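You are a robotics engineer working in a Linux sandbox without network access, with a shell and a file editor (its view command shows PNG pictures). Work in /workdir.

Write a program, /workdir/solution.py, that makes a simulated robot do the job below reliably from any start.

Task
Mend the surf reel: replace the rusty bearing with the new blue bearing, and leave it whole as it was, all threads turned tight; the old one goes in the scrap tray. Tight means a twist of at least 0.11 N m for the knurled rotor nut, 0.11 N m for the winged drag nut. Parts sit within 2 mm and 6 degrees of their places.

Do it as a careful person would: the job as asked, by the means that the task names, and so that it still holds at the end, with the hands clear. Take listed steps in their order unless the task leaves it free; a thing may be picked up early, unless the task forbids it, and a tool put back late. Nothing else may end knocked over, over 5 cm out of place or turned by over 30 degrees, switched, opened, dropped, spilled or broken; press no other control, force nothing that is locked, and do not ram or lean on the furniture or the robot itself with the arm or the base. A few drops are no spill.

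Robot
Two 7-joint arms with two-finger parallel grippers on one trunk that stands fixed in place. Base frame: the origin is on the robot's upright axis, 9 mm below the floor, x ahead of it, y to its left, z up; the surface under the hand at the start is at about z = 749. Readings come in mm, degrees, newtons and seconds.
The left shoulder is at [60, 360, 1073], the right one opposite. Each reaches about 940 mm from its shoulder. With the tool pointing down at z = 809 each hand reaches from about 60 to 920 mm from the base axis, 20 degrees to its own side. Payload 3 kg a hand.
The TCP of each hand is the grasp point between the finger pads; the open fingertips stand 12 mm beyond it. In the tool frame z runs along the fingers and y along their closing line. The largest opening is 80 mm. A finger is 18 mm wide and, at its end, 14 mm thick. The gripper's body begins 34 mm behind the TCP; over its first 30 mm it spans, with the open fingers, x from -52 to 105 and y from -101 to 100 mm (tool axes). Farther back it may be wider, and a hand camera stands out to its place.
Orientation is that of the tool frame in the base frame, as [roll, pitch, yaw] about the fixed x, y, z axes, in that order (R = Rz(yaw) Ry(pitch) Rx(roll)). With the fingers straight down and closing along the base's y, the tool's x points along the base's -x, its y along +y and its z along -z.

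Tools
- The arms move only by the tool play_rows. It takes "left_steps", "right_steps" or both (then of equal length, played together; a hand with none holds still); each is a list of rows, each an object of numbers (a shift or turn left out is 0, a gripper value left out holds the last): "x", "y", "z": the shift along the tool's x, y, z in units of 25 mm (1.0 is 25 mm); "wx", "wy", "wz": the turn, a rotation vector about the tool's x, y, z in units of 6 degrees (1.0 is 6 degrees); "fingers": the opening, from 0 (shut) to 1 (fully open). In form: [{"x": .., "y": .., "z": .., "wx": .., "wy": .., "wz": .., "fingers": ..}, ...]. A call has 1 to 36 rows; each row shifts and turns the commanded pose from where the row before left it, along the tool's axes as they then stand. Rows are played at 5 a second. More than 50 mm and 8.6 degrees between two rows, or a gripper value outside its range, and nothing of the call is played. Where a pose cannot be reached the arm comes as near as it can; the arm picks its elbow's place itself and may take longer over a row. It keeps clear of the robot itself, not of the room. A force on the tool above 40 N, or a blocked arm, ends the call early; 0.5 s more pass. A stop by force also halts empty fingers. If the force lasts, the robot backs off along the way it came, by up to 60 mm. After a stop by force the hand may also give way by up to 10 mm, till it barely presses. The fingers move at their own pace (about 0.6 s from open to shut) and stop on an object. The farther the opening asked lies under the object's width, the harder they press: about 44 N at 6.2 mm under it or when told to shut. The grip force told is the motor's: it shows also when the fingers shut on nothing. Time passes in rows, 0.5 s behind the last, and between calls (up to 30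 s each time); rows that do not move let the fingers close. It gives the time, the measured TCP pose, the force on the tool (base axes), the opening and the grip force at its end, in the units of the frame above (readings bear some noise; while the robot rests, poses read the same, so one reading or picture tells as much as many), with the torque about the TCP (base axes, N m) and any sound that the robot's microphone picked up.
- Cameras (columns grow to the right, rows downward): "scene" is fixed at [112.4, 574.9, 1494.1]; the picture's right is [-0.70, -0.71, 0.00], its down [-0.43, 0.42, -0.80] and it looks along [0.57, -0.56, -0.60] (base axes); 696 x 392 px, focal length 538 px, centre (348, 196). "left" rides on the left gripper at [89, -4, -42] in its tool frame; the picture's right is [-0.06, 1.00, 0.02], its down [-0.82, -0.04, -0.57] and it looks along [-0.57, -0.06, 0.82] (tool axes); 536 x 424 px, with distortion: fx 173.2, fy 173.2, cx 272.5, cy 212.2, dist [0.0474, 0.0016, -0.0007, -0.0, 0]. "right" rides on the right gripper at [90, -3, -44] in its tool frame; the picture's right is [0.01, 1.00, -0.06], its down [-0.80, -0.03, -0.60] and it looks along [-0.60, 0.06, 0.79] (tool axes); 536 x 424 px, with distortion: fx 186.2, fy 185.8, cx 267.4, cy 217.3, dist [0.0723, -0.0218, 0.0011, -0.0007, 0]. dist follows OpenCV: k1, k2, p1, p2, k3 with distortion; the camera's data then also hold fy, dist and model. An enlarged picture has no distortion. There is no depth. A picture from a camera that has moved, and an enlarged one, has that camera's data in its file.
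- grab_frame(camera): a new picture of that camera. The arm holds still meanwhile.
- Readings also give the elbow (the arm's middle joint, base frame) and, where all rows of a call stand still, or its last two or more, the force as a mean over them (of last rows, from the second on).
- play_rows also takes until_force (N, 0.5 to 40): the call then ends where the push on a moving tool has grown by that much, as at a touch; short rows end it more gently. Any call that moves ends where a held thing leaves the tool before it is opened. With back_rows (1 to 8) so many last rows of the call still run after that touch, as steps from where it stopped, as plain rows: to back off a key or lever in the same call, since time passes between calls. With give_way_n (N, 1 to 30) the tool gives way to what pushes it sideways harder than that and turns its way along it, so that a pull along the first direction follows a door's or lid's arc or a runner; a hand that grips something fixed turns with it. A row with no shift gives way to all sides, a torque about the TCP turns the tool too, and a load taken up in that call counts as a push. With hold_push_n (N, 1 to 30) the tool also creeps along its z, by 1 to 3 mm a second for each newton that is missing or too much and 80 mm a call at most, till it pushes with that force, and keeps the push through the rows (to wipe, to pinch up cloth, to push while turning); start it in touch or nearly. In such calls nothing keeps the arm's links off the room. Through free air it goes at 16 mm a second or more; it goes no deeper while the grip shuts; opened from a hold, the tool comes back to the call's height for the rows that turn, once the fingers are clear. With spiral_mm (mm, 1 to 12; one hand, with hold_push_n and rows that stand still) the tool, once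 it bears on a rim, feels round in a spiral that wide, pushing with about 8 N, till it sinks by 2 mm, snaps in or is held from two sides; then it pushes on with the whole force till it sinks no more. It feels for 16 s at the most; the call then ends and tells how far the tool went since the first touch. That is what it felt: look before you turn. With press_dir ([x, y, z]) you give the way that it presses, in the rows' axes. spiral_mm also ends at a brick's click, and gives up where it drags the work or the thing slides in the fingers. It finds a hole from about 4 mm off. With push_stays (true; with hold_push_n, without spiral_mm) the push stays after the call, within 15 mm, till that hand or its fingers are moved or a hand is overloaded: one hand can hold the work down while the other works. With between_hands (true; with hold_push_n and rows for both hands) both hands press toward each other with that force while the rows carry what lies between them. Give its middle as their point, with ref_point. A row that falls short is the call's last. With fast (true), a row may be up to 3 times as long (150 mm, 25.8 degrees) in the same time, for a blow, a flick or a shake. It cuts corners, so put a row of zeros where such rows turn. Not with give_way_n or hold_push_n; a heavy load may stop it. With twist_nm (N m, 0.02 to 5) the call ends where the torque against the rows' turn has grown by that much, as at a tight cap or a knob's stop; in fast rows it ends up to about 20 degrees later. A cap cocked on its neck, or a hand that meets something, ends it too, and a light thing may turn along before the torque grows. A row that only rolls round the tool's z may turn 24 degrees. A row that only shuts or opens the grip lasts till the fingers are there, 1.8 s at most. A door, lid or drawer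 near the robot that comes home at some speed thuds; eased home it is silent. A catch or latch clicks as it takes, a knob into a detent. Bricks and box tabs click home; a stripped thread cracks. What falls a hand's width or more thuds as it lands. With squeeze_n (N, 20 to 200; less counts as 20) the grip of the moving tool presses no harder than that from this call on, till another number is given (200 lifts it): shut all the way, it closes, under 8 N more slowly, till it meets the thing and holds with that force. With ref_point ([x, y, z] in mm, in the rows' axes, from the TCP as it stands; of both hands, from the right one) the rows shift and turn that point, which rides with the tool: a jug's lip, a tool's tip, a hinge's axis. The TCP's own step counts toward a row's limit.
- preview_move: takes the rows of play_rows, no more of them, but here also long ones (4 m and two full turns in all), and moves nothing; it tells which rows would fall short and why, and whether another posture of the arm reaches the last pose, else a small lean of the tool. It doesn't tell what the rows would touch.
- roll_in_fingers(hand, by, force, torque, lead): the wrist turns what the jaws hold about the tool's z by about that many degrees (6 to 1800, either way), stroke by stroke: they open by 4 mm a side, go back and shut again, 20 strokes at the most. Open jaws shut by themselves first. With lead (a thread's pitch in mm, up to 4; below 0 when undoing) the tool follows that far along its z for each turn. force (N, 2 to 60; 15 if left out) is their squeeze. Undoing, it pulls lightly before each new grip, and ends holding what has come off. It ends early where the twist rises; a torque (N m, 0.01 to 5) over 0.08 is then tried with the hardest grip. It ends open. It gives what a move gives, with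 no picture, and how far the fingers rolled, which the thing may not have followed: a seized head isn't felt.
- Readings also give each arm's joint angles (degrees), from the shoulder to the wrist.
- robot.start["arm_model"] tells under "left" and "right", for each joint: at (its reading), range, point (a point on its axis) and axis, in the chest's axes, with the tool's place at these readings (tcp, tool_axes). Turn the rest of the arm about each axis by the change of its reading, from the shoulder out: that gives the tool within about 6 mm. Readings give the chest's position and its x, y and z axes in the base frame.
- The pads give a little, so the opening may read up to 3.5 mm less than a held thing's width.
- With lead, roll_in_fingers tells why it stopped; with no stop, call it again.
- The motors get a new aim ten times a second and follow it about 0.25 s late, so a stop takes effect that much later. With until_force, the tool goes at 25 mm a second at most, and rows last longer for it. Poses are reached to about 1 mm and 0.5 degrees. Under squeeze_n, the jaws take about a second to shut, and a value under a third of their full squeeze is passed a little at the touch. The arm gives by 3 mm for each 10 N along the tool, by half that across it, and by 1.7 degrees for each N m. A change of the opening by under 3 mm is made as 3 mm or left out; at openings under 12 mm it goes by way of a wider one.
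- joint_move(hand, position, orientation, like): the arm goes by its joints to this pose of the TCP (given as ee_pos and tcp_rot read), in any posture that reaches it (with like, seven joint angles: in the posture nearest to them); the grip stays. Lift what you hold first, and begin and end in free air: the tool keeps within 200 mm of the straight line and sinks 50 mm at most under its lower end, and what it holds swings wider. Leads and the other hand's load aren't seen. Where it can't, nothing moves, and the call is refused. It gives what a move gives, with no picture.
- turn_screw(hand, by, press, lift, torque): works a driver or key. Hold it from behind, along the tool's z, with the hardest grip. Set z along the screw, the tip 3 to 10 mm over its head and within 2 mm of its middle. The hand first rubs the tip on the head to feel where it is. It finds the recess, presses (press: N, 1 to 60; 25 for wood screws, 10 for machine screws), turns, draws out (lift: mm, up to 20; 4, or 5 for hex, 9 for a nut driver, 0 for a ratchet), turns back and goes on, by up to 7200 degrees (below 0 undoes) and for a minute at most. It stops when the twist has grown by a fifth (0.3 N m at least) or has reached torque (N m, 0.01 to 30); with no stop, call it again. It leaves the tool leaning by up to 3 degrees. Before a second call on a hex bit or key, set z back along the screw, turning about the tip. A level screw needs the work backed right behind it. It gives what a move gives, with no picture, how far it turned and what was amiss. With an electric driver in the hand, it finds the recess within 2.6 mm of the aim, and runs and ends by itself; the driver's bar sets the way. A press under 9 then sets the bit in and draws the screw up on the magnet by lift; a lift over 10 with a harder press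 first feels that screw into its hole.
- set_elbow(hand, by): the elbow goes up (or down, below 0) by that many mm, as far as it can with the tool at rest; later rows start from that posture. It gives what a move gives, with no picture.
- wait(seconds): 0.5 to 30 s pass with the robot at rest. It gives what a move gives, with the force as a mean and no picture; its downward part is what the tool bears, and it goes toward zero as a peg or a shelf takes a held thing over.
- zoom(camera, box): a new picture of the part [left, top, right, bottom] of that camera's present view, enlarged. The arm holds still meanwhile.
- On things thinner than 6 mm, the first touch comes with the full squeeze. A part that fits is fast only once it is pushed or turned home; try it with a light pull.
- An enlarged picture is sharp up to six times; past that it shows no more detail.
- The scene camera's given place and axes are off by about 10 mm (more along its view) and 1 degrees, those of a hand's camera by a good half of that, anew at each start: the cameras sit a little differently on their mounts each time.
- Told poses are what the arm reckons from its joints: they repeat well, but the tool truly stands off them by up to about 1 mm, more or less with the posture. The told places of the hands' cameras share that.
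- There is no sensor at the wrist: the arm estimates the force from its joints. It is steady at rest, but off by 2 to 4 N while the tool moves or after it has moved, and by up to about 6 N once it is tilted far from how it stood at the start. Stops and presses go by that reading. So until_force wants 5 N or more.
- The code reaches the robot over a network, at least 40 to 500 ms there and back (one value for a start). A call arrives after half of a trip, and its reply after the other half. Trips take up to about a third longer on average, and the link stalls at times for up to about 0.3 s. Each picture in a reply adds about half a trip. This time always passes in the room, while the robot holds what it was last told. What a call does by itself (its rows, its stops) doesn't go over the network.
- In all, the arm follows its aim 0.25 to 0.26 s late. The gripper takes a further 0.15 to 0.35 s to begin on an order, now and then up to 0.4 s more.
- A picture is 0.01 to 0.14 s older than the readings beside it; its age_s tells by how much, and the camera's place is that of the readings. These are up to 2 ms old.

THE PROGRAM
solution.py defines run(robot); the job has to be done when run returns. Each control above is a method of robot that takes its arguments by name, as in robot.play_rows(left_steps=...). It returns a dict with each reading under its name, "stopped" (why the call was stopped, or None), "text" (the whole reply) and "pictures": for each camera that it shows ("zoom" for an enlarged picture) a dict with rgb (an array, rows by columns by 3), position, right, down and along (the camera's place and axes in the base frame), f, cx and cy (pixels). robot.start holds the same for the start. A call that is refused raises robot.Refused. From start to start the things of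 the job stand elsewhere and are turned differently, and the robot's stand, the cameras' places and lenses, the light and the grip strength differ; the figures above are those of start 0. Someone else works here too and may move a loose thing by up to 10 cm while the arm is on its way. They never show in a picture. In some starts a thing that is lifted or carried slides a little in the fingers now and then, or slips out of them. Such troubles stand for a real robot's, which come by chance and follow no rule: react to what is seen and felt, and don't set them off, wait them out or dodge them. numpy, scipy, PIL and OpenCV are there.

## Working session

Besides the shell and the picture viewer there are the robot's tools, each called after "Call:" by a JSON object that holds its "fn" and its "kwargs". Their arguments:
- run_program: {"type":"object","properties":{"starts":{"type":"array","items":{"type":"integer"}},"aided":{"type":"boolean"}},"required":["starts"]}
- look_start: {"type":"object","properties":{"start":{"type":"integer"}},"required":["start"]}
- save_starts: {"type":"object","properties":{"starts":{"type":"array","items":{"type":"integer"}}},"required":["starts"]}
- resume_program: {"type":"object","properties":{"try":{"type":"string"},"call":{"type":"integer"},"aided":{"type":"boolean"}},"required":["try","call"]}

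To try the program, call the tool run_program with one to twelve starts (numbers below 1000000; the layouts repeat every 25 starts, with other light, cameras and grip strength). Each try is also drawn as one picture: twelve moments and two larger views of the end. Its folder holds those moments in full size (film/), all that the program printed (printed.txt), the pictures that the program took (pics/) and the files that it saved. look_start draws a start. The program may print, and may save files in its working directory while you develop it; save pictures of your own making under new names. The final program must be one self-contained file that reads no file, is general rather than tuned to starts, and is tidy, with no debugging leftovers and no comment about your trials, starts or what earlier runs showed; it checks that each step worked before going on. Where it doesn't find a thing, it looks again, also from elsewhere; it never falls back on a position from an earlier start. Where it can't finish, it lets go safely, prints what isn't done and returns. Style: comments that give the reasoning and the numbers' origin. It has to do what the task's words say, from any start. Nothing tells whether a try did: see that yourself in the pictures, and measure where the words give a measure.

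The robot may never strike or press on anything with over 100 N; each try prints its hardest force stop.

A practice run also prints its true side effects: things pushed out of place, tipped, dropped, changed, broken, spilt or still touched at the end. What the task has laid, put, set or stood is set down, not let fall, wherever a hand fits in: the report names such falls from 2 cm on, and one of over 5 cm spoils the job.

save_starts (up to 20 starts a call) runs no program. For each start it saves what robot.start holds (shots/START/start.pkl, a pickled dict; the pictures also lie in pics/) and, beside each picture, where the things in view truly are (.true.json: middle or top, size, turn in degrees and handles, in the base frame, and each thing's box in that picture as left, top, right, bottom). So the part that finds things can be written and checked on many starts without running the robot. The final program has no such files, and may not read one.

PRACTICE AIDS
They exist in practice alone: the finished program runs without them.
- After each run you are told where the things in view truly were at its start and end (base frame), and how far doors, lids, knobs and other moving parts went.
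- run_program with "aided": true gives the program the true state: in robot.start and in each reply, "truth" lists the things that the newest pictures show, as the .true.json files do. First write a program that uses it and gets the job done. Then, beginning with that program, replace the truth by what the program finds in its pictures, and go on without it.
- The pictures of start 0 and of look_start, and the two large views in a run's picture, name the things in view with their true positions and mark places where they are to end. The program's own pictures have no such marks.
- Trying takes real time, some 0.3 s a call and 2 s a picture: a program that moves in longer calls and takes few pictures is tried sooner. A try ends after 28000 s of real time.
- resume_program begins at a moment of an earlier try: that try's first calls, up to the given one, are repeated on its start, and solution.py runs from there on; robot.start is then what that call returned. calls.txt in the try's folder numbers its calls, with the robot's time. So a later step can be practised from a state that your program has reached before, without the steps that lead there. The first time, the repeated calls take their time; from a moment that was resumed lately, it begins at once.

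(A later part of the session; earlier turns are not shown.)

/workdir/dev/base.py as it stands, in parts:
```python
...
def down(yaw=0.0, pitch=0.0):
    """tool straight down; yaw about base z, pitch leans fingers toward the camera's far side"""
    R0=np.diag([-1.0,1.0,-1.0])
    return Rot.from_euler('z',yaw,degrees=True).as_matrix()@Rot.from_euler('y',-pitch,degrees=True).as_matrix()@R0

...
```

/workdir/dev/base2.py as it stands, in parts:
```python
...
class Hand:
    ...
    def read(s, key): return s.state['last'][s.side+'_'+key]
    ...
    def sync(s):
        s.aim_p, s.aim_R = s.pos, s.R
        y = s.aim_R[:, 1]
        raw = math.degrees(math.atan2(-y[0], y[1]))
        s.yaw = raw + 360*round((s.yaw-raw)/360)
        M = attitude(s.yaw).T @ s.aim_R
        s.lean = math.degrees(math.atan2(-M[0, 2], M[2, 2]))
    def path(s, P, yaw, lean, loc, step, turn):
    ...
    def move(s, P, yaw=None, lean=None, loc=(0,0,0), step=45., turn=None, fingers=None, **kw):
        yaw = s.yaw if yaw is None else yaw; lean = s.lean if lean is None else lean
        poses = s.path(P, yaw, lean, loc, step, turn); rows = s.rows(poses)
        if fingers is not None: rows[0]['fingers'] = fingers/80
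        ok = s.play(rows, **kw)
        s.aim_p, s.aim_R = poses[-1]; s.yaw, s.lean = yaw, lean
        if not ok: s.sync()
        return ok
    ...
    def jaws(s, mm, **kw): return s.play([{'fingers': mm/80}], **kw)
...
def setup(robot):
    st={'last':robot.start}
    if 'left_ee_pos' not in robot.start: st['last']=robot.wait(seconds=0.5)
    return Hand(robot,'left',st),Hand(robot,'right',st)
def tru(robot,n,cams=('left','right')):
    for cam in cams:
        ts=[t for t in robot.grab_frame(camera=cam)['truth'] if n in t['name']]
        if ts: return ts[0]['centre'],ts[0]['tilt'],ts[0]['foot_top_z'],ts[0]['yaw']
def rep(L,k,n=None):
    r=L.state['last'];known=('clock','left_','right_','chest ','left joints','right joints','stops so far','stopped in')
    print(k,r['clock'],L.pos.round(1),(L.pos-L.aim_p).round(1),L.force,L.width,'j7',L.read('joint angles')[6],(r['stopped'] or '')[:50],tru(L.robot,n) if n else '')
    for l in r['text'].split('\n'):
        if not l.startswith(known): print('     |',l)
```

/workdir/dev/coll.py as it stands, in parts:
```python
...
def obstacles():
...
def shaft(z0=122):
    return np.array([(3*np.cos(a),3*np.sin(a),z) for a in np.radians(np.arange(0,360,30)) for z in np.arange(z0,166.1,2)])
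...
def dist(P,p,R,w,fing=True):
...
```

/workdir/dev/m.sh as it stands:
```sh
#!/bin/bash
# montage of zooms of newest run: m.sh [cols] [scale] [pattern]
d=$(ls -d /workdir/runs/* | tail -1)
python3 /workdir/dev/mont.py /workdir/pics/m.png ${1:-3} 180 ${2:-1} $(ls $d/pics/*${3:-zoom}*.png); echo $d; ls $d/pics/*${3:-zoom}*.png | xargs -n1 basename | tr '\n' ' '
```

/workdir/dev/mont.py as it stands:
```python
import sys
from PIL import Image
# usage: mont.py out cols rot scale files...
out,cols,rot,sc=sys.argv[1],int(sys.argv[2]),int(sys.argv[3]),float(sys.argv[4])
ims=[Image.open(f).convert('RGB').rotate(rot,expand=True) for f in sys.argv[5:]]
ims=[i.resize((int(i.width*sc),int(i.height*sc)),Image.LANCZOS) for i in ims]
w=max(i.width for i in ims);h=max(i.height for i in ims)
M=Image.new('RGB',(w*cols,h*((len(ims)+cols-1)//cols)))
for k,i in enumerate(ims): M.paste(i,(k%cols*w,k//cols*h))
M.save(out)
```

Call:
{"fn": "resume_program", "kwargs": {"try": "035_start0", "call": 458, "aided": true}}

```text
start 0: the program ran to its end; ended at 683 s after 50 calls; force stops 0; side effects: none; picture: runs/036_start0/film.png
truly, at the start (base frame, mm): blue bearing middle [453.0, 65.0, 754.0], turned -21.0 degrees; surf reel rotor middle [607.0, 84.0, 861.0], turned -89.0 degrees; surf reel spool middle [599.0, 84.0, 881.0], turned -89.0 degrees; winged drag nut middle [599.0, 84.0, 915.0], turned -89.0 degrees; scrap tray top [666.0, -88.0, 753.0], turned -97.0 degrees
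truly, at the end (base frame, mm): bearing retainer middle [599.0, 84.0, 845.0], turned -110.0 degrees; surf reel rotor middle [607.0, 84.0, 861.0], turned -91.0 degrees; clicker gear middle [470.0, -19.0, 752.0], turned -89.0 degrees; red spool shim middle [529.0, -14.0, 751.0], turned -90.0 degrees; surf reel spool middle [490.0, 200.0, 773.0], turned -89.0 degrees; knurled rotor nut middle [599.0, 84.0, 865.0], turned 166.0 degrees; winged drag nut middle [560.0, 200.0, 758.0], turned 0.0 degrees; rusty bearing middle [663.0, -89.0, 758.0], turned -84.0 degrees; scrap tray top [668.0, -89.0, 753.0], turned -97.0 degrees; scrap tray middle [668.0, -89.0, 760.0], turned -97.0 degrees; pawl spring middle [619.0, 333.0, 753.0], turned -167.0 degrees; surf reel leaflet middle [905.0, 20.0, 881.0], turned -78.0 degrees; fly reel spool middle [717.0, 354.0, 769.0], turned -131.0 degrees; red pawl middle [571.0, 435.0, 753.0], turned -19.0 degrees; red pawl middle [530.0, 432.0, 753.0], turned -20.0 degrees; gear bridge middle [445.0, -410.0, 786.0], turned -110.0 degrees
up 623.3 [598.6  49.3 960.3] [-1.2  1.3  0.3] [0.  0.7 0.9] 22.1 j7 18.5  ([607.0, 84.0, 861.0], 0, [833.0, 889.0], -90.0)
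grip 629.3 [529.2  36.2 769.9] [-0.1  0.9 -0.1] [ 0.2 -0.1  2.6] 19.2 j7 54.9  ([529.0, 36.0, 755.0], 1, [749.0, 762.0], -89.0)
over 633.0 [598.6  85.5 940.2] [-0.6  1.3  0.2] [-1.5  0.5  0.7] 19.2 j7 85.5  ([598.0, 85.0, 926.0], 1, [919.0, 932.0], -59.0)
shaft 636.2 [598.4  84.8 894.7] [-0.8  0.6 -0.3] [-1.8  0.6  0.4] 19.2 j7 82.5  ([598.0, 85.0, 880.0], 1, [874.0, 887.0], -59.0)
seat 639.1 [599.2  84.5 882.3] [0. 0. 0.] [-0.9  1.1  3.2] 19.0 j7 81.8 stopped in row 10 (left hand): the force on the to ([599.0, 84.0, 868.0], 0, [861.0, 874.0], -59.0)
turn 643.3 [598.6  84.4 881.5] [-0.6  0.2  0.8] [ 2.9 -3.1  1.1] 19.0 j7 -166.1  ([599.0, 84.0, 867.0], 0, [860.0, 873.0], 32.0)
back 649.4 [599.   84.7 882.6] [-0.2  0.5  1.1] [1.2 0.2 1.3] 19.0 j7 82.8  ([599.0, 84.0, 867.0], 0, [860.0, 873.0], 32.0)
turn 653.5 [598.3  84.3 881.8] [-0.9  0.1  1.1] [0.  1.5 2.1] 19.0 j7 -166.2  ([599.0, 84.0, 866.0], 0, [860.0, 873.0], 122.0)
back 660.1 [599.4  84.4 883.3] [0.2 0.2 1.8] [ 2.  -2.1  3. ] 19.0 j7 82.6  ([599.0, 84.0, 866.0], 0, [859.0, 873.0], 122.0)
turn 664.1 [598.2  84.7 882.4] [-1.   0.5  1.7] [-0.7  0.4  3.2] 19.4 j7 -166.1  ([599.0, 84.0, 865.0], 0, [859.0, 872.0], -143.0)
back 671.4 [599.   84.7 884.2] [-0.2  0.5  2.7] [0.3 0.2 0.6] 5.8 j7 82.5  ([599.0, 84.0, 865.0], 0, [859.0, 872.0], -143.0)
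turn 675.4 [598.5  84.3 884.1] [-0.7  0.1  3.4] [ 0.6 -0.7  3.8] 5.8 j7 -166.4  ([599.0, 84.0, 865.0], 0, [859.0, 872.0], 166.0)
back 682.3 [599.   84.9 884.9] [-0.2  0.7  3.4] [-1.7 -0.4  3.1] 5.8 j7 82.5  ([599.0, 84.0, 865.0], 0, [859.0, 872.0], 166.0)
```

```bash
cd /workdir && head -3 $(ls -d runs/* | tail -1)/printed.txt | cut -c1-300; dev/m.sh 4
```

```text
up 623.3 [598.6  49.3 960.3] [-1.2  1.3  0.3] [0.  0.7 0.9] 22.1 j7 18.5  ([607.0, 84.0, 861.0], 0, [833.0, 889.0], -90.0)
grip 629.3 [529.2  36.2 769.9] [-0.1  0.9 -0.1] [ 0.2 -0.1  2.6] 19.2 j7 54.9  ([529.0, 36.0, 755.0], 1, [749.0, 762.0], -89.0)
over 633.0 [598.6  85.5 940.2] [-0.6  1.3  0.2] [-1.5  0.5  0.7] 19.2 j7 85.5  ([598.0, 85.0, 926.0], 1, [919.0, 932.0], -59.0)
/workdir/runs/036_start0
530_zoom.png 544_zoom.png 550_zoom.png 582_zoom.png 
```

View /workdir/pics/m.png

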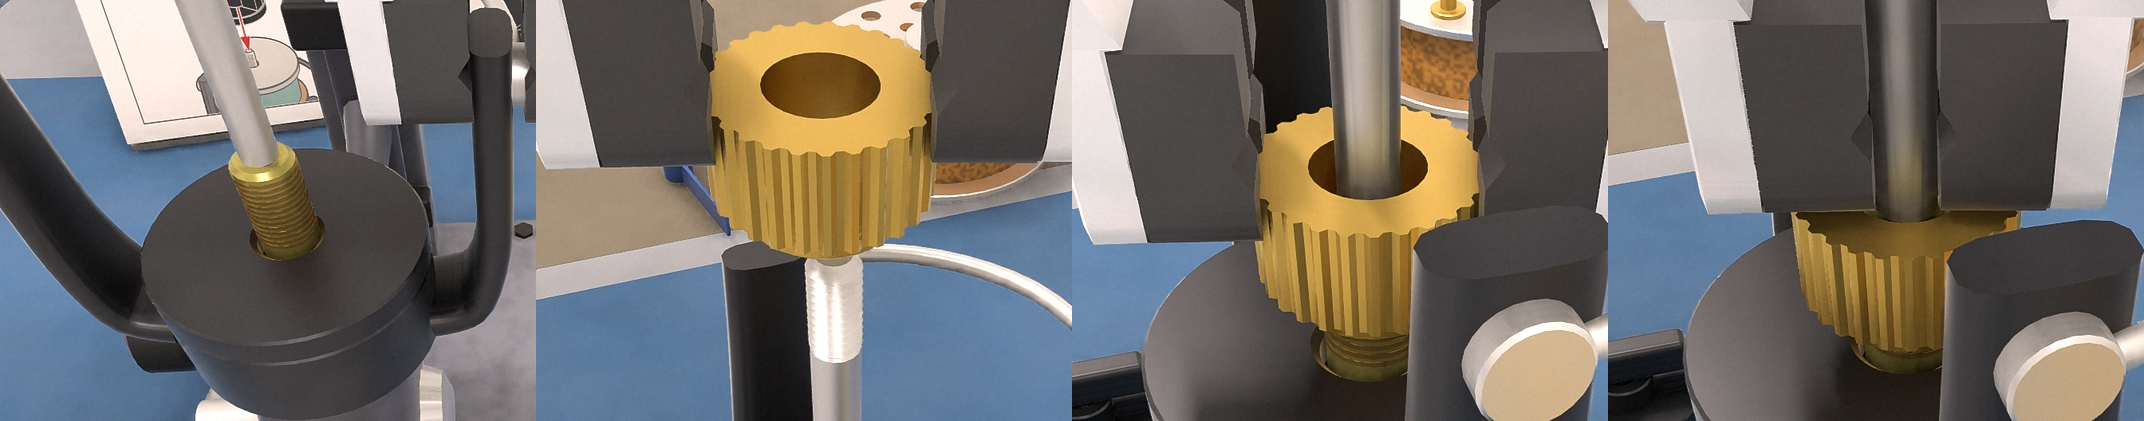

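```bash
cd /workdir && cat > dev/e1.py <<'E'
def run(robot):
    L,Rr=setup(robot);L.yaw=75;L.sync()
    A=[599.2,84.2];T=749
    L.jaws(26);L.move(A+[T+190],75,0)
    e=lambda:print((L.pos-L.aim_p).round(1),end=' ')
    for k in range(4):
        L.move(A+[T+190],-195);e();L.move(A+[T+190],75);e()
    print('roll only')
    for k in range(4):
        L.jaws(0);e();L.jaws(26);e()
    print('jaws only')
    L.move(A+[T+160]);e()
    for k in range(4):
        L.jaws(0);e();L.jaws(26);e()
    print('jaws on shaft')
    for k in range(3):
        L.jaws(0);L.move(A+[T+158]);e();L.jaws(26);e();L.move(A+[T+160]);e()
    print('push on shaft')
    for k in range(3):
        L.jaws(0);L.move(A+[T+162]);e();L.jaws(26);e();L.move(A+[T+160]);e()
    print('pull on shaft')
    for k in range(3):
        L.jaws(0);L.move(A+[T+158]);e();L.move(A+[T+160]);e();L.jaws(26);e()
    print('push, relax on shaft')
E
cat dev/base2.py dev/e1.py > solution.py; tail -1 runs/036_start0/calls.txt
```

```text
508 682.6 s zoom
```

Call:
{"fn": "resume_program", "kwargs": {"try": "036_start0", "call": 508}}

```text
start 0: the program ran to its end; ended at 783 s after 63 calls; force stops 0; side effects: none; picture: runs/037_start0/film.png
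truly, at the start (base frame, mm): blue bearing middle [453.0, 65.0, 754.0], turned -21.0 degrees; surf reel rotor middle [607.0, 84.0, 861.0], turned -89.0 degrees; surf reel spool middle [599.0, 84.0, 881.0], turned -89.0 degrees; winged drag nut middle [599.0, 84.0, 915.0], turned -89.0 degrees; scrap tray top [666.0, -88.0, 753.0], turned -97.0 degrees
truly, at the end (base frame, mm): bearing retainer middle [599.0, 84.0, 845.0], turned -110.0 degrees; surf reel rotor middle [607.0, 84.0, 861.0], turned -91.0 degrees; clicker gear middle [470.0, -19.0, 752.0], turned -89.0 degrees; red spool shim middle [529.0, -14.0, 751.0], turned -90.0 degrees; surf reel spool middle [490.0, 200.0, 773.0], turned -89.0 degrees; knurled rotor nut middle [599.0, 84.0, 865.0], turned 166.0 degrees; winged drag nut middle [560.0, 200.0, 758.0], turned 0.0 degrees; rusty bearing middle [663.0, -89.0, 758.0], turned -84.0 degrees; scrap tray top [668.0, -89.0, 753.0], turned -97.0 degrees; scrap tray middle [668.0, -89.0, 760.0], turned -97.0 degrees; pawl spring middle [619.0, 333.0, 753.0], turned -167.0 degrees; surf reel leaflet middle [905.0, 20.0, 881.0], turned -78.0 degrees; fly reel spool middle [717.0, 354.0, 769.0], turned -131.0 degrees; red pawl middle [571.0, 435.0, 753.0], turned -19.0 degrees; pawl spring middle [636.0, 432.0, 753.0], turned -160.0 degrees; gear bridge middle [445.0, -410.0, 786.0], turned -110.0 degrees
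[-0.7  0.1  0.6] [0.  0.1 0.2] [0.  0.3 0.4] [-0.4 -0.3  0. ] [-0.9  0.1  0.4] [-0.2  0.1  0.6] [-0.4  0.7  0. ] [-0.2  0.4 -0.2] roll only
[-0.4  0.2 -0.1] [-0.4  0.2 -0.1] [-0.4  0.3 -0.1] [-0.4  0.4 -0.1] [-0.4  0.4 -0.1] [-0.4  0.4 -0.1] [-0.4  0.4 -0.1] [-0.4  0.4 -0.1] jaws only
[-0.2 -0.1  0.3] [-0.3  0.  -0.4] [-0.3  0.  -0.3] [-0.3  0.  -0.3] [-0.3  0.  -0.3] [-0.3  0.  -0.4] [-0.3  0.  -0.3] [-0.3  0.  -0.4] [-0.3  0.  -0.3] jaws on shaft
[-0.3  0.   1.6] [-0.3 -0.2  0.3] [-0.3 -0.3  0.5] [-0.2 -0.3  2.5] [-0.2 -0.3  2.4] [-0.2 -0.3  0.5] [-0.2 -0.3  2.5] [-0.3 -0.1  0.3] [-0.3 -0.2  0.7] push on shaft
[-0.3 -0.2 -1.3] [-0.3 -0.3  0.6] [-0.2 -0.4 -0.1] [-0.1 -0.4 -2. ] [-0.1 -0.5 -1.9] [-0.1 -0.4  0. ] [-0.1 -0.4 -1.9] [-0.1 -0.4 -1.9] [-0.1 -0.4  0. ] pull on shaft
[-0.1 -0.4  2.1] [-0.1 -0.4  0.1] [-0.1 -0.4  0. ] [-0.1 -0.4  2.1] [-0.1 -0.4  0.1] [-0.1 -0.4  0.1] [-0.1 -0.4  2.1] [-0.1 -0.4  0.1] [-0.1 -0.4  0. ] push, relax on shaft
```

```bash
cd /workdir && cat > dev/e1.py <<'E'
def run(robot):
    L,Rr=setup(robot);L.yaw=75;L.sync()
    A=[599.2,84.2];T=749
    e=lambda:print((L.pos-L.aim_p).round(1),end=' ')
    L.move(A+[T+160],75,0)
    for k in range(3):
        L.move(A+[T+159.5]);L.move(A+[T+159.2],0);L.move(A+[T+160],75);e()
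    print('small')
    loc=(5,0,12)
    L.move(A+[T+180],-90,0,loc=loc);L.move(A+[T+180],-40,25,loc=loc);L.move(A+[T+125],loc=loc,step=15);L.move(A+[T+116.6],loc=loc,step=5);rep(L,'low')
    for k in range(18):
        L.jaws(0,squeeze_n=200)
        ok=L.move(A+[T+116.4],-140,loc=loc,twist_nm=0.15);print(k,round(L.yaw),L.read('torque'),end=' ');rep(L,'turn','knurled' if k%4==0 or k>11 or not ok else None)
        L.jaws(25);L.move(A+[T+116.6],-40,25,loc=loc);e()
E
cat dev/base2.py dev/e1.py > solution.py; tail -1 runs/037_start0/calls.txt
```

```text
571 782.6 s play_rows
```

Call:
{"fn": "resume_program", "kwargs": {"try": "037_start0", "call": 571, "aided": true}}

```text
start 0: the program ran to its end; ended at 949 s after 97 calls; force stops 0; side effects: none; picture: runs/038_start0/film.png
truly, at the start (base frame, mm): blue bearing middle [453.0, 65.0, 754.0], turned -21.0 degrees; surf reel rotor middle [607.0, 84.0, 861.0], turned -89.0 degrees; surf reel spool middle [599.0, 84.0, 881.0], turned -89.0 degrees; winged drag nut middle [599.0, 84.0, 915.0], turned -89.0 degrees; scrap tray top [666.0, -88.0, 753.0], turned -97.0 degrees
truly, at the end (base frame, mm): surf reel rotor middle [608.0, 85.0, 861.0], turned -84.0 degrees; clicker gear middle [470.0, -19.0, 752.0], turned -89.0 degrees; red spool shim middle [529.0, -14.0, 751.0], turned -90.0 degrees; surf reel spool middle [490.0, 200.0, 773.0], turned -89.0 degrees; knurled rotor nut middle [599.0, 84.0, 862.0], turned -60.0 degrees; winged drag nut middle [560.0, 200.0, 758.0], turned 0.0 degrees; rusty bearing middle [663.0, -89.0, 758.0], turned -84.0 degrees; scrap tray top [668.0, -89.0, 753.0], turned -97.0 degrees; scrap tray middle [668.0, -89.0, 760.0], turned -97.0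 degrees; pawl spring middle [619.0, 333.0, 753.0], turned -167.0 degrees; surf reel leaflet middle [905.0, 20.0, 881.0], turned -78.0 degrees; fly reel spool middle [717.0, 354.0, 769.0], turned -131.0 degrees; gear bridge middle [445.0, -410.0, 786.0], turned -110.0 degrees; pinion gear middle [479.0, -505.0, 756.0], turned -137.0 degrees; brass drive gear middle [428.0, -517.0, 754.0], turned -64.0 degrees; gear cover middle [655.0, -363.0, 768.0], turned -112.0 degrees
4.5 -2.5  1.3] 19.0 j7 -128.5  ([599.0, 84.0, 864.0], 0, [857.0, 870.0], 27.0)
[0.2 0.1 0.9] 5 -140 [-0.09, -0.02, 0.15] turn 853.5 [599.1  84.5 879.4] [-0.5 -0.   1. ] [-5.2 -0.5  0.9] 19.0 j7 -127.3  
[0.3 0.5 1.1] 6 -140 [0.0, -0.01, 0.03] turn 862.5 [599.3  84.4 879.6] [0. 0. 0.] [-2.1  1.1  0.9] 19.0 j7 -127.0 stopped in row 13 (left hand): the torque grew by  ([599.0, 84.0, 863.0], 0, [857.0, 870.0], -173.0)
[ 0.2 -0.4  0. ] 7 -140 [-0.11, -0.11, 0.05] turn 871.1 [598.9  84.  878.4] [-0.7 -0.5  0. ] [-3.   0.5  2.9] 18.4 j7 -126.5  
[ 0.6 -0.2  0.3] 8 -140 [0.18, 0.02, -0.12] turn 880.4 [598.9  84.3 878.5] [-0.7 -0.2  0.1] [-3.9 -1.7  2.3] 19.0 j7 -126.1  ([599.0, 84.0, 863.0], 0, [856.0, 869.0], -14.0)
[-0.1  0.6 -0.3] 9 -140 [0.02, -0.1, 0.17] turn 889.0 [599.3  84.5 878.1] [-0.3 -0.  -0.3] [-4.3 -0.5  2.9] 19.2 j7 -125.3  
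[ 0.2  0.8 -0.5] 10 -140 [-0.02, -0.08, 0.12] turn 898.1 [599.1  84.4 877.6] [-0.5 -0.1 -0.8] [-4.7 -0.5  1.2] 19.0 j7 -125.0  
[ 0.2 -0.1 -0.6] 11 -140 [-0.2, 0.07, 0.25] turn 907.4 [598.9  84.4 877.7] [0. 0. 0.] [-0.3  1.7  1. ] 18.7 j7 -124.6 stopped in row 13 (left hand): the torque grew by  ([599.0, 84.0, 862.0], 0, [855.0, 868.0], 45.0)
[0.5 0.2 0.4] 12 -115 [0.02, 0.03, 0.09] turn 916.9 [599.2  84.4 878.7] [0. 0. 0.] [-0.7 -1.3  1.1] 18.9 j7 -108.2 stopped in row 11 (left hand): the torque grew by  ([599.0, 84.0, 862.0], 0, [855.0, 868.0], -31.0)
[0.4 0.2 0.3] 13 -79 [0.22, 0.22, -0.06] turn 924.0 [599.1  84.5 878.7] [0. 0. 0.] [ 0.1 -0.7  3.1] 19.0 j7 -82.3 stopped in row 7 (left hand): the torque grew by t ([599.0, 84.0, 862.0], 0, [855.0, 868.0], -59.0)
[ 0.  -0.   0.1] 14 -50 [-0.17, 0.07, -0.01] turn 929.3 [598.8  84.5 878.7] [0. 0. 0.] [-0.7 -1.   0.5] 19.0 j7 -52.4 stopped in row 2 (left hand): the torque grew by t ([599.0, 84.0, 862.0], 0, [855.0, 868.0], -59.0)
[ 0.1 -0.1  0.3] 15 -64 [0.08, 0.05, -0.01] turn 934.2 [598.9  84.4 879.1] [0. 0. 0.] [ 3.2 -2.9  2.6] 19.0 j7 -67.8 stopped in row 5 (left hand): the torque grew by t ([599.0, 84.0, 862.0], 0, [855.0, 868.0], -56.0)
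[0.  0.8 0.6] 16 -55 [0.06, 0.32, 0.09] turn 939.3 [598.5  84.6 879.1] [0. 0. 0.] [ 0.6 -0.8  2.1] 19.0 j7 -57.0 stopped in row 3 (left hand): the torque grew by t ([599.0, 84.0, 861.0], 0, [855.0, 868.0], -61.0)
[-0.2  0.2  0.3] 17 -84 [0.15, 0.06, -0.09] turn 945.4 [598.7  84.8 879.1] [0. 0. 0.] [-0.8 -1.4  2.1] 19.0 j7 -82.9 stopped in row 7 (left hand): the torque grew by t ([599.0, 84.0, 862.0], 0, [855.0, 868.0], -60.0)
[-0.3 -0.6  0.3]
```

```bash
cd /workdir && head -9 $(ls -d runs/* | tail -1)/printed.txt | cut -c1-300
```

```text
[-0.4  0.3 -0.1] [ 0.1  0.6 -0.3] [-0.2  0.1  0.3] small
low 803.2 [599.   85.2 877.8] [ 0.2  0.7 -0.8] [0.1 0.1 2.3] 25.6 j7 -52.2  
0 -140 [-0.06, -0.13, 0.23] turn 808.0 [599.3  84.9 877.6] [0. 0. 0.] [-0.8 -0.8  2.3] 19.4 j7 -131.7 stopped in row 13 (left hand): the torque grew by  ([599.0, 84.0, 865.0], 0, [858.0, 871.0], 66.0)
[-0.2 -0.4  1. ] 1 -140 [-0.02, -0.1, 0.1] turn 816.7 [598.8  84.1 879.2] [-0.8 -0.4  0.8] [-5.9  2.7  6.7] 19.2 j7 -130.9  
[-0.2 -0.3  0.7] 2 -140 [0.01, -0.01, -0.02] turn 825.8 [598.8  84.1 879.2] [-0.8 -0.4  0.8] [-4.  -2.7  3.8] 18.9 j7 -129.7  
[-0.2 -0.2  0.9] 3 -140 [-0.02, -0.04, 0.04] turn 834.9 [598.8  84.3 879.3] [-0.8 -0.2  0.9] [-7.1 -1.   3.5] 18.9 j7 -129.1  
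[0.6 0.3 0.7] 4 -140 [-0.07, 0.01, 0.07] turn 844.3 [598.9  84.2 878.9] [-0.7 -0.3  0.5] [-4.5 -2.5  1.3] 19.0 j7 -128.5  ([599.0, 84.0, 864.0], 0, [857.0, 870.0], 27.0)
[0.2 0.1 0.9] 5 -140 [-0.09, -0.02, 0.15] turn 853.5 [599.1  84.5 879.4] [-0.5 -0.   1. ] [-5.2 -0.5  0.9] 19.0 j7 -127.3  
[0.3 0.5 1.1] 6 -140 [0.0, -0.01, 0.03] turn 862.5 [599.3  84.4 879.6] [0. 0. 0.] [-2.1  1.1  0.9] 19.0 j7 -127.0 stopped in row 13 (left hand): the torque grew by  ([599.0, 84.0, 863.0], 0, [857.0, 870.0], -173.0)
```

```bash
cd /workdir && cat > dev/e1.py <<'E'
def run(robot):
    L,Rr=setup(robot);L.yaw=-40;L.sync()
    A=[599.2,84.2];T=749
    loc=(5,0,12)
    def tq():
        r=robot.wait(seconds=1);return np.array(r['left_torque']+r['left_contact_force'])
    def stroke(a,b,f=200,**kw):
        L.move(A+[T+116.6],a,25,loc=loc);t0=tq();L.jaws(0,squeeze_n=f);t1=tq()
        ok=L.move(A+[T+116.4],b,loc=loc,**kw);t2=tq();y=L.yaw;w=L.width;snd=[l for l in L.state['last']['text'].split('\n') if 'sound' in l or 'crack' in l or 'heard' in l]
        L.jaws(25);t3=tq()
        print(a,round(y),f,ok,w,'Tz',t0[2],t1[2],t2[2],t3[2],'d',(t2-t3).round(2),snd,tru(robot,'knurled')[2:],tru(robot,'reel rotor')[3])
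    for k in range(3): stroke(-55,-100)
    for k in range(2): stroke(-55,-100,twist_nm=0.3)
    stroke(-100,-55,20);stroke(-100,-55,25);stroke(-100,-55,30);stroke(-100,-55,36);stroke(-100,-55,200);stroke(-100,-55,200);stroke(-100,-55,200)
    for k in range(5): stroke(-55,-100)
E
cat dev/base2.py dev/e1.py > solution.py; tail -1 runs/038_start0/calls.txt
```

```text
668 948.9 s play_rows
```

Call:
{"fn": "resume_program", "kwargs": {"try": "038_start0", "call": 668, "aided": true}}

```text
start 0: the program ran to its end; ended at 1161 s after 170 calls; force stops 1, the hardest at 40 N; side effects: none; picture: runs/039_start0/film.png
truly, at the start (base frame, mm): blue bearing middle [453.0, 65.0, 754.0], turned -21.0 degrees; surf reel rotor middle [607.0, 84.0, 861.0], turned -89.0 degrees; surf reel spool middle [599.0, 84.0, 881.0], turned -89.0 degrees; winged drag nut middle [599.0, 84.0, 915.0], turned -89.0 degrees; scrap tray top [666.0, -88.0, 753.0], turned -97.0 degrees
truly, at the end (base frame, mm): surf reel rotor middle [607.0, 83.0, 861.0], turned -102.0 degrees; clicker gear middle [470.0, -19.0, 752.0], turned -89.0 degrees; red spool shim middle [529.0, -14.0, 751.0], turned -90.0 degrees; surf reel spool middle [490.0, 200.0, 773.0], turned -89.0 degrees; knurled rotor nut middle [599.0, 84.0, 861.0], turned -61.0 degrees; winged drag nut middle [560.0, 200.0, 758.0], turned 0.0 degrees; rusty bearing middle [663.0, -89.0, 758.0], turned -84.0 degrees; scrap tray top [668.0, -89.0, 753.0], turned -97.0 degrees; scrap tray middle [668.0, -89.0, 760.0], turned -97.0 degrees; pawl spring middle [619.0, 333.0, 753.0], turned -167.0 degrees; surf reel leaflet middle [905.0, 20.0, 881.0], turned -78.0 degrees; fly reel spool middle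 [717.0, 354.0, 769.0], turned -131.0 degrees; gear bridge middle [445.0, -410.0, 786.0], turned -110.0 degrees; pinion gear middle [479.0, -505.0, 756.0], turned -137.0 degrees; brass drive gear middle [428.0, -517.0, 754.0], turned -64.0 degrees; gear cover middle [655.0, -363.0, 768.0], turned -112.0 degrees
-55 -100 200 True 19.0 Tz 0.2 0.1 0.22 0.05 d [ 0.04  0.    0.17 -1.   -1.6  -0.1 ] [] ([855.0, 868.0], -61.0) -84.0
-55 -100 200 True 19.0 Tz 0.07 -0.1 0.15 -0.08 d [-0.01  0.11  0.23 -3.4   0.4  -0.8 ] [] ([855.0, 868.0], -61.0) -84.0
-55 -100 200 True 19.0 Tz 0.1 0.09 0.18 -0.03 d [ 0.01  0.18  0.21 -2.7  -0.4   0.5 ] [] ([855.0, 868.0], -61.0) -79.0
-55 -99 200 False 19.0 Tz 0.07 0.08 0.21 0.17 d [-0.03 -0.02  0.04 -0.3   0.2   0.  ] [] ([855.0, 868.0], -61.0) -75.0
-55 -100 200 True 19.0 Tz -0.02 -0.1 0.15 -0.02 d [-0.02 -0.06  0.17 -0.7   0.6  -0.1 ] [] ([855.0, 868.0], -61.0) -73.0
-100 -55 20 True 19.4 Tz -0.01 -0.02 0.15 -0.01 d [ 0.15 -0.11  0.16 -0.6   0.9  -0.9 ] [] ([855.0, 868.0], -61.0) -73.0
-100 -76 25 False 5.8 Tz -0.06 0.01 -0.09 -0.07 d [-0.25 -0.12 -0.02 -4.6   0.    3.7 ] [] ([855.0, 868.0], -61.0) -73.0
-100 -55 30 True 19.4 Tz 0.05 0.12 0.1 -0.01 d [ 0.    0.03  0.11 -3.8   0.4  -1.1 ] [] ([855.0, 868.0], -24.0) -75.0
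-100 -55 36 True 19.4 Tz -0.03 0.06 -0.05 0.02 d [ 0.16  0.11 -0.07 -1.4  -0.1   0.6 ] [] ([855.0, 868.0], 21.0) -89.0
-100 -55 200 True 19.0 Tz 0.27 -0.03 0.08 0.04 d [ 0.2  -0.15  0.04 -2.2  -0.7   0.2 ] [] ([855.0, 868.0], 67.0) -97.0
-100 -55 200 True 19.0 Tz 0.14 0.13 -0.03 -0.03 d [ 0.06 -0.03  0.   -3.1   0.5   0.  ] [] ([855.0, 868.0], 112.0) -103.0
-100 -55 200 False 19.2 Tz 0.04 -0.02 0.05 0.03 d [-0.02  0.01  0.02 -0.2  -0.1   0.  ] [] ([856.0, 869.0], 156.0) -103.0
-55 -100 200 True 19.0 Tz -0.01 -0.02 0.03 -0.14 d [ 0.12  0.24  0.17 -2.4   0.8  -0.8 ] [] ([855.0, 868.0], 111.0) -102.0
-55 -100 200 True 19.0 Tz -0.09 -0.02 -0.02 -0.04 d [ 0.08  0.27  0.02 -2.   -2.7  -0.2 ] [] ([855.0, 868.0], 66.0) -102.0
-55 -100 200 True 19.0 Tz -0.07 0.03 0.04 0.04 d [-0.18 -0.11  0.   -1.9   1.    1.  ] [] ([855.0, 868.0], 21.0) -102.0
-55 -100 200 True 19.0 Tz -0.02 -0.01 0.06 -0.01 d [-0.06  0.14  0.07 -2.8  -1.   -0.7 ] [] ([855.0, 868.0], -23.0) -102.0
-55 -100 200 True 19.0 Tz -0.05 -0.21 0.13 0.01 d [-0.04  0.13  0.12 -0.4  -0.5  -0.1 ] [] ([855.0, 868.0], -61.0) -102.0
```

```bash
cd /workdir && head -5 $(ls -d runs/* | tail -1)/printed.txt | cut -c1-300
```

```text
-55 -100 200 True 19.0 Tz 0.2 0.1 0.22 0.05 d [ 0.04  0.    0.17 -1.   -1.6  -0.1 ] [] ([855.0, 868.0], -61.0) -84.0
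-55 -100 200 True 19.0 Tz 0.07 -0.1 0.15 -0.08 d [-0.01  0.11  0.23 -3.4   0.4  -0.8 ] [] ([855.0, 868.0], -61.0) -84.0
-55 -100 200 True 19.0 Tz 0.1 0.09 0.18 -0.03 d [ 0.01  0.18  0.21 -2.7  -0.4   0.5 ] [] ([855.0, 868.0], -61.0) -79.0
-55 -99 200 False 19.0 Tz 0.07 0.08 0.21 0.17 d [-0.03 -0.02  0.04 -0.3   0.2   0.  ] [] ([855.0, 868.0], -61.0) -75.0
-55 -100 200 True 19.0 Tz -0.02 -0.1 0.15 -0.02 d [-0.02 -0.06  0.17 -0.7   0.6  -0.1 ] [] ([855.0, 868.0], -61.0) -73.0
```

```bash
cd /workdir && cat dev/coll.py; ls runs/014_start0/pics runs/013_start0/pics runs/015_start0/pics runs/016_start0/pics| grep -v json | tr '\n' ' '; python3 dev/mont.py pics/m.png 3 180 1 $(ls runs/01[3-6]_start0/pics/*zoom.png | tail -9)
```

```text
import numpy as np,sys
sys.path.insert(0,'dev')
from base import *
# obstacle points in reel frame (axis at 0, z rel. table), bail toward +x
def obstacles():
    P=[]
    for z in np.arange(92,140.1,1.5):
        hw=8.2-(z-92)/48*2.5
        rin=31.2 if z>108 else 31.2-(108-z)*0.6
        for x in np.linspace(-hw,hw,7):
            for y in (rin,35,39.8):
                P+= [(x,y,z),(x,-y,z)]
    for a in np.radians(np.arange(-90,91,2)):
        for d in((0,1.5),(0,-1.5),(-1.5,0)):
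            P.append(((38.5+d[0])*np.cos(a),(38.5+d[0])*np.sin(a),133+5*np.cos(a)+d[1]))
    for a in np.radians(np.arange(0,360,6)):
        for r in (12,17,22): P.append((r*np.cos(a),r*np.sin(a),106))
    return np.array(P)
def shaft(z0=122):
    return np.array([(3*np.cos(a),3*np.sin(a),z) for a in np.radians(np.arange(0,360,30)) for z in np.arange(z0,166.1,2)])
def box(q,lo,hi):
    d=np.maximum(np.array(lo)-q,q-np.array(hi)); return np.linalg.norm(np.maximum(d,0),axis=1)+np.minimum(d.max(1),0)
def dist(P,p,R,w,fing=True):
    q=(P-p)@R
    s=12-q[:,2]; t=np.clip(14+(s-19)*12/18,14,26); tin=np.clip((s-19)*0.7+9,9,19)*(s>18.5)*(s<36)+ (s>=36)*11
    ay=abs(q[:,1])-w/2
    d=np.stack([abs(q[:,0])-9.5,np.maximum(tin-ay,(ay-t)*np.where((s>19)&(s<37),.83,1)),np.maximum(-s,s-47)],1)
    df=np.linalg.norm(np.maximum(d,0),axis=1)+np.minimum(d.max(1),0)
    dp=box(q,(-20,-101,-100),(20,100,-34.5)); db=box(q,(-52,-16,-80),(-30,16,-43))
    dc=np.linalg.norm(q-(87,0,-62),axis=1)-19
    return df.min(),dp.min(),min(db.min(),dc.min())
if __name__=='__main__':
  O=obstacles();S=shaft()
  for th in (35,45,55,65,75,90):
    best=[]
    for zc in (3,6,8):      # tool z of the point on the axis
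     for h in (114,116,118):
      for xc in (-4,0,4):
        ok=[]
        for az in range(0,50):
            R=tilt(az,th);p=np.array([0,0,h])-R@np.array([xc,0,zc])
            d=dist(O,p,R,25);ds=dist(S,p,R,20)
            if min(d)<1 or min(ds[1:])<1.5: break
            ok.append(az)
        best.append((len(ok)-1,zc,h,xc))
    best.sort(reverse=True);print(th,best[:7], [b for b in best if b[1]==3][:2])
runs/013_start0/pics: 155_left.png 156_zoom.png 170_left.png 171_zoom.png 179_left.png 180_zoom.png 182_left.png 183_zoom.png 186_right.png 187_zoom.png 189_right.png 190_zoom.png 191_right.png 192_zoom.png  runs/014_start0/pics: 194_zoom.png 201_right.png 202_zoom.png  runs/016_start0/pics: 213_left.png 214_zoom.png 215_right.png 216_zoom.png 224_right.png 225_zoom.png 227_left.png 228_zoom.png 230_left.png 233_left.png 235_left.png 236_right.png 237_zoom.png ls: cannot access 'runs/015_start0/pics': No such file or directory
```

View /workdir/pics/m.png

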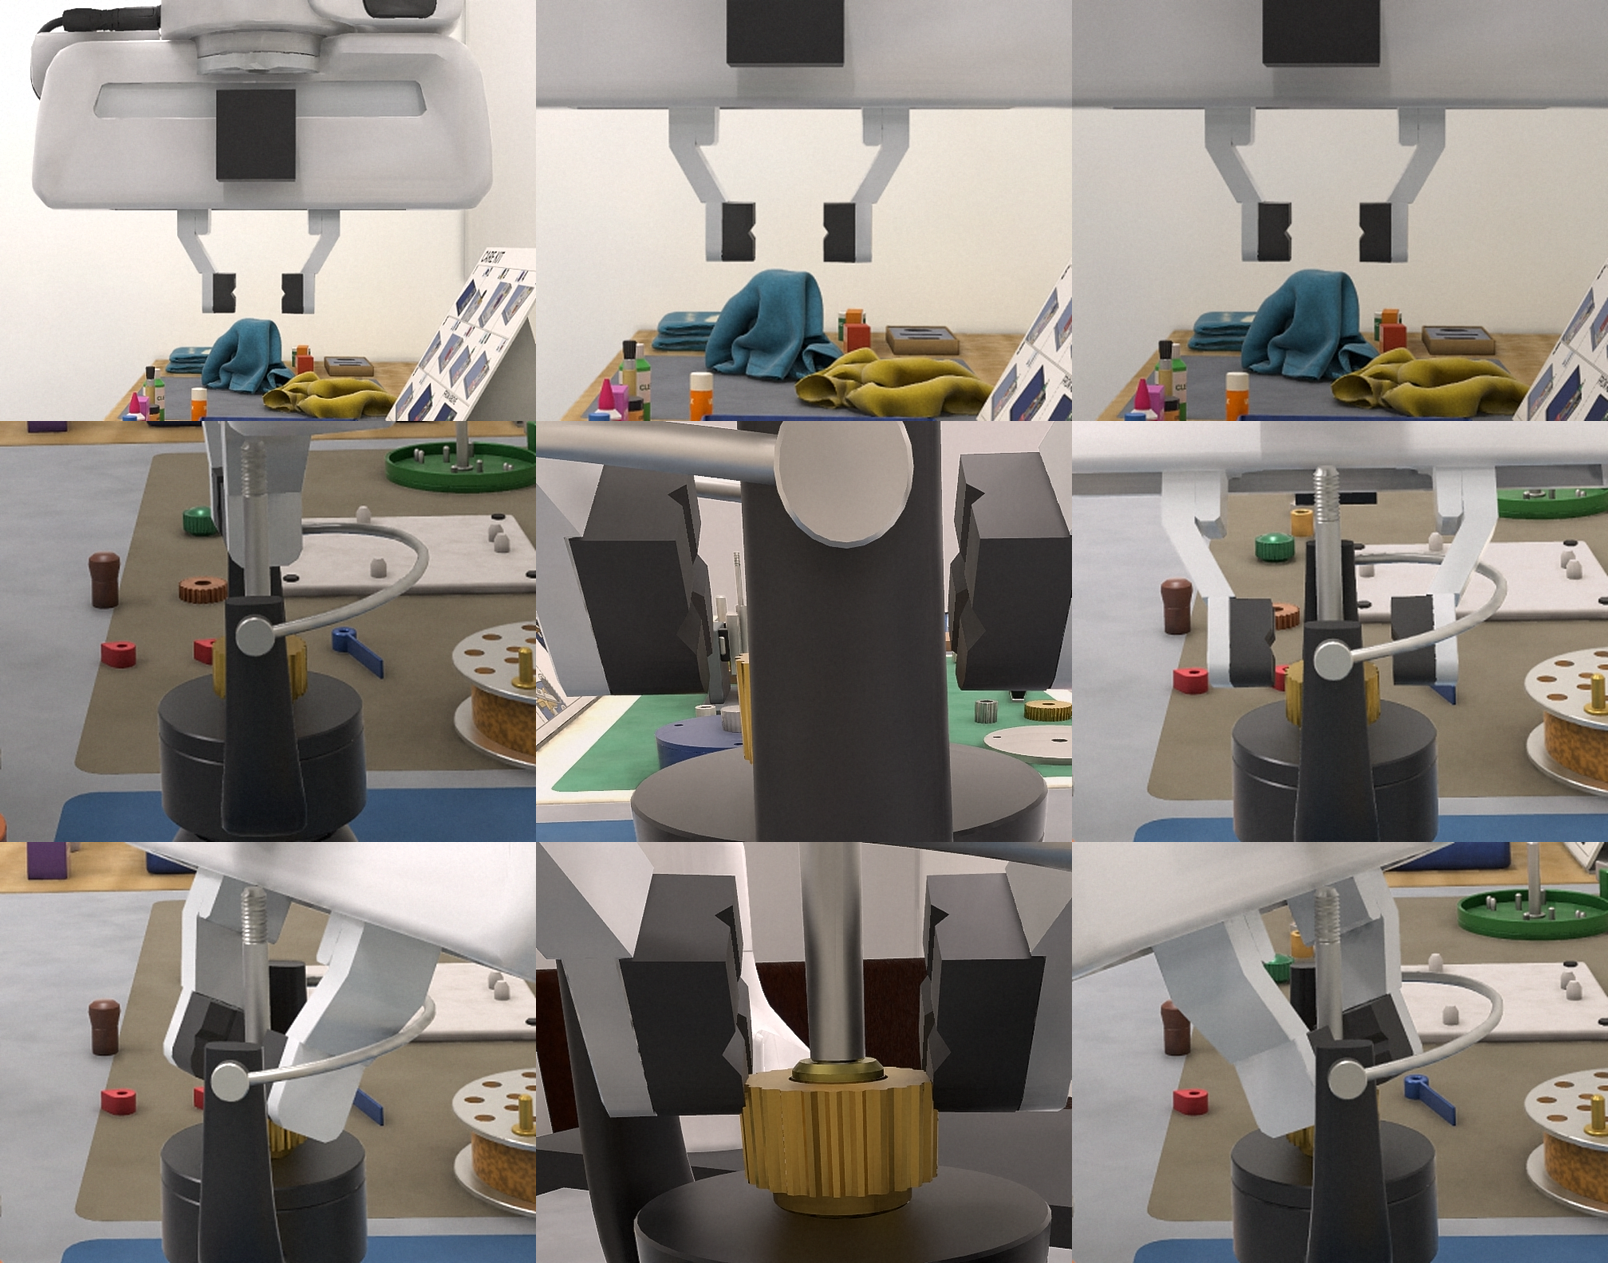

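```bash
cd /workdir && cat > dev/coll2.py <<'E'
import sys;sys.path.insert(0,'dev')
from coll import *
O=obstacles();S=shaft()
def window(lean,c,loc,h,w=24,m=1.0):
    ok=[]
    for y in range(-180,181,3):
        R=down(y,lean);p=np.array([0,0,h])-R@np.array([loc[0],0,loc[1]])
        d=dist(O,p,R,w);ds=dist(S,p,R,20)
        ok.append(min(d)>=m and min(ds[1:])>=1.5)
    ok=np.array(ok[:-1]);ys=np.arange(-180,180,3)
    runs=[];i=0
    if ok.all(): return [(360,0)]
    k=np.argmin(ok);ok=np.roll(ok,-k);ys=np.roll(ys,-k)
    while i<len(ok):
        if ok[i]:
            j=i
            while j<len(ok) and ok[j]: j+=1
            runs.append((3*(j-i-1),int(ys[(i+j)//2])));i=j
        else: i+=1
    return sorted(runs,reverse=True)[:3]
print('old',window(25,0,(5,12),116.4),window(25,0,(5,12),116.4,25,0))
for lean in (-45,-40,-35,-30,30,35,40):
    for loc in ((7,10),(4,12),(0,12),(3,8),(0,6)):
        l=(loc[0]*np.sign(lean),loc[1]);s,c=np.sin(np.radians(abs(lean))),np.cos(np.radians(lean))
        out=[]
        for top in (5,8):   # length of the contact line on the nut
            # contact line leaves pad at lower edge
            dn=min((9-loc[0])/s,(12-loc[1])/c)
            h=119-top+dn
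            out.append((top,window(lean,0,l,h)))
        print(lean,l,out)
E
python3 dev/coll2.py
```

```text
old [] []
-45 (np.int64(-7), 10) [(5, [(6, -180)]), (8, [(0, -180)])]
-45 (np.int64(-4), 12) [(5, [(6, -180)]), (8, [(6, -180)])]
-45 (np.int64(0), 12) [(5, [(12, -180)]), (8, [])]
-45 (np.int64(-3), 8) [(5, [(6, -180)]), (8, [(0, -180)])]
-45 (np.int64(0), 6) [(5, [(6, -180)]), (8, [(0, -180)])]
-40 (np.int64(-7), 10) [(5, [(0, -180)]), (8, [])]
-40 (np.int64(-4), 12) [(5, [(0, -180)]), (8, [])]
-40 (np.int64(0), 12) [(5, [(6, -180)]), (8, [])]
-40 (np.int64(-3), 8) [(5, [(0, -180)]), (8, [])]
-40 (np.int64(0), 6) [(5, [(0, -180)]), (8, [])]
-35 (np.int64(-7), 10) [(5, [(15, 129), (15, -126), (0, 0)]), (8, [])]
-35 (np.int64(-4), 12) [(5, [(0, -180)]), (8, [])]
-35 (np.int64(0), 12) [(5, [(0, -180)]), (8, [])]
-35 (np.int64(-3), 8) [(5, [(0, -180)]), (8, [])]
-35 (np.int64(0), 6) [(5, [(0, -180)]), (8, [])]
-30 (np.int64(-7), 10) [(5, []), (8, [])]
-30 (np.int64(-4), 12) [(5, []), (8, [])]
-30 (np.int64(0), 12) [(5, []), (8, [])]
-30 (np.int64(-3), 8) [(5, []), (8, [])]
-30 (np.int64(0), 6) [(5, []), (8, [])]
30 (np.int64(7), 10) [(5, []), (8, [])]
30 (np.int64(4), 12) [(5, []), (8, [])]
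30 (np.int64(0), 12) [(5, []), (8, [])]
30 (np.int64(3), 8) [(5, []), (8, [])]
30 (np.int64(0), 6) [(5, []), (8, [])]
35 (np.int64(7), 10) [(5, [(15, 54), (15, -51), (0, 0)]), (8, [])]
35 (np.int64(4), 12) [(5, [(0, 0)]), (8, [])]
35 (np.int64(0), 12) [(5, [(0, 0)]), (8, [])]
35 (np.int64(3), 8) [(5, [(0, 0)]), (8, [])]
35 (np.int64(0), 6) [(5, [(0, 0)]), (8, [])]
40 (np.int64(7), 10) [(5, [(0, 0)]), (8, [])]
40 (np.int64(4), 12) [(5, [(0, 0)]), (8, [])]
40 (np.int64(0), 12) [(5, [(6, 0)]), (8, [])]
40 (np.int64(3), 8) [(5, [(0, 0)]), (8, [])]
40 (np.int64(0), 6) [(5, [(0, 0)]), (8, [])]
```

```bash
cd /workdir && cat > dev/coll2.py <<'E'
import sys;sys.path.insert(0,'dev')
from coll import *
O=obstacles();S=shaft()
r=np.hypot(O[:,0],O[:,1]);bail=O[(O[:,2]>128)&(O[:,0]>8.3)];arm=O[(abs(O[:,0])<8.3)&(r>23)&(O[:,2]!=106)]
ys=range(0,-181,-15)
print(' '*34,' '.join('%4d'%y for y in ys))
for lean,loc,h in ((25,(5,12),116.4),(25,(9,12),114.7),(28,(5,12),115.4),(28,(9,12),113.5),(30,(5,12),114),(30,(9,12),112),(33,(7,12),112),(33,(4,12),113.5)):
    A=[];B=[]
    for y in ys:
        R=down(y,lean);p=np.array([0,0,h])-R@np.array([loc[0],0,loc[1]])
        A.append(dist(arm,p,R,24)[0]);B.append(dist(bail,p,R,24)[0]);ds=dist(S,p,R,20)
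    print(lean,loc,h,'palm %.1f'%ds[1],'corner %.1f'%(h-(9-loc[0])*np.sin(np.radians(lean))))
    print(' '*29,'arm ',' '.join('%4.1f'%a for a in A));print(' '*29,'bail',' '.join('%4.1f'%a for a in B))
E
python3 dev/coll2.py
```

```text
                                      0  -15  -30  -45  -60  -75  -90 -105 -120 -135 -150 -165 -180
25 (5, 12) 116.4 palm 0.3 corner 114.7
                              arm   1.7 -2.0 -1.8  2.6 10.6 15.3 18.8 15.3 10.6  2.6 -1.8 -2.0  1.7
                              bail  9.8 10.0  7.1  4.4  3.6  3.0  2.5  2.3  2.2  2.4  2.7  3.3  4.0
25 (9, 12) 114.7 palm -1.3 corner 114.7
                              arm   0.8 -1.5 -1.5  1.1  7.0 11.7 15.4 11.7  7.0  1.1 -1.5 -1.5  0.8
                              bail  8.6  8.7  6.3  5.2  4.5  3.9  3.5  3.3  3.4  3.6  4.0  4.6  5.4
28 (5, 12) 115.4 palm 0.4 corner 113.5
                              arm   1.3 -2.1 -2.0  1.4 10.1 15.1 19.2 15.1 10.1  1.4 -2.0 -2.1  1.3
                              bail 10.1 10.3  6.6  2.9  2.1  1.6  0.9  0.8  0.5  0.8  1.0  1.7  2.3
28 (9, 12) 113.5 palm -1.3 corner 113.5
                              arm   0.4 -2.0 -2.0  1.3  7.4 12.1 15.8 12.1  7.4  1.3 -2.0 -2.0  0.4
                              bail  9.1  9.3  5.7  3.7  3.0  2.4  2.0  1.7  1.7  1.9  2.3  2.9  3.7
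30 (5, 12) 114 palm -0.0 corner 112.0
                              arm   0.8 -2.1 -2.1  0.8  6.3 11.9 19.4 11.9  6.3  0.8 -2.1 -2.1  0.8
                              bail 10.5 10.3  5.9  1.4  0.7  0.0 -0.2 -0.6 -0.6 -0.6 -0.2  0.1  0.7
30 (9, 12) 112 palm -1.8 corner 112.0
                              arm  -0.2 -2.1 -1.9  1.7  6.9 12.4 16.1 12.4  6.9  1.7 -1.9 -2.1 -0.2
                              bail  9.6  8.8  5.0  2.3  1.5  0.8  0.6  0.1  0.4  0.2  0.8  1.3  2.1
33 (7, 12) 112 palm -0.1 corner 110.9
                              arm   0.1 -2.1 -2.1  1.2  3.5 11.3 18.2 11.3  3.5  1.2 -2.1 -2.1  0.1
                              bail 10.4  9.7  5.1  0.2 -0.2 -0.9 -1.0 -1.5 -1.3 -1.5 -1.0 -0.8 -0.0
33 (4, 12) 113.5 palm 2.2 corner 110.8
                              arm   0.8 -2.0 -2.2 -0.7  3.1 10.3 18.4 10.3  3.1 -0.7 -2.2 -2.0  0.8
                              bail 11.2 10.9  5.8 -0.1 -1.0 -1.2 -1.9 -1.8 -1.9 -1.8 -2.0 -1.4 -1.1
```

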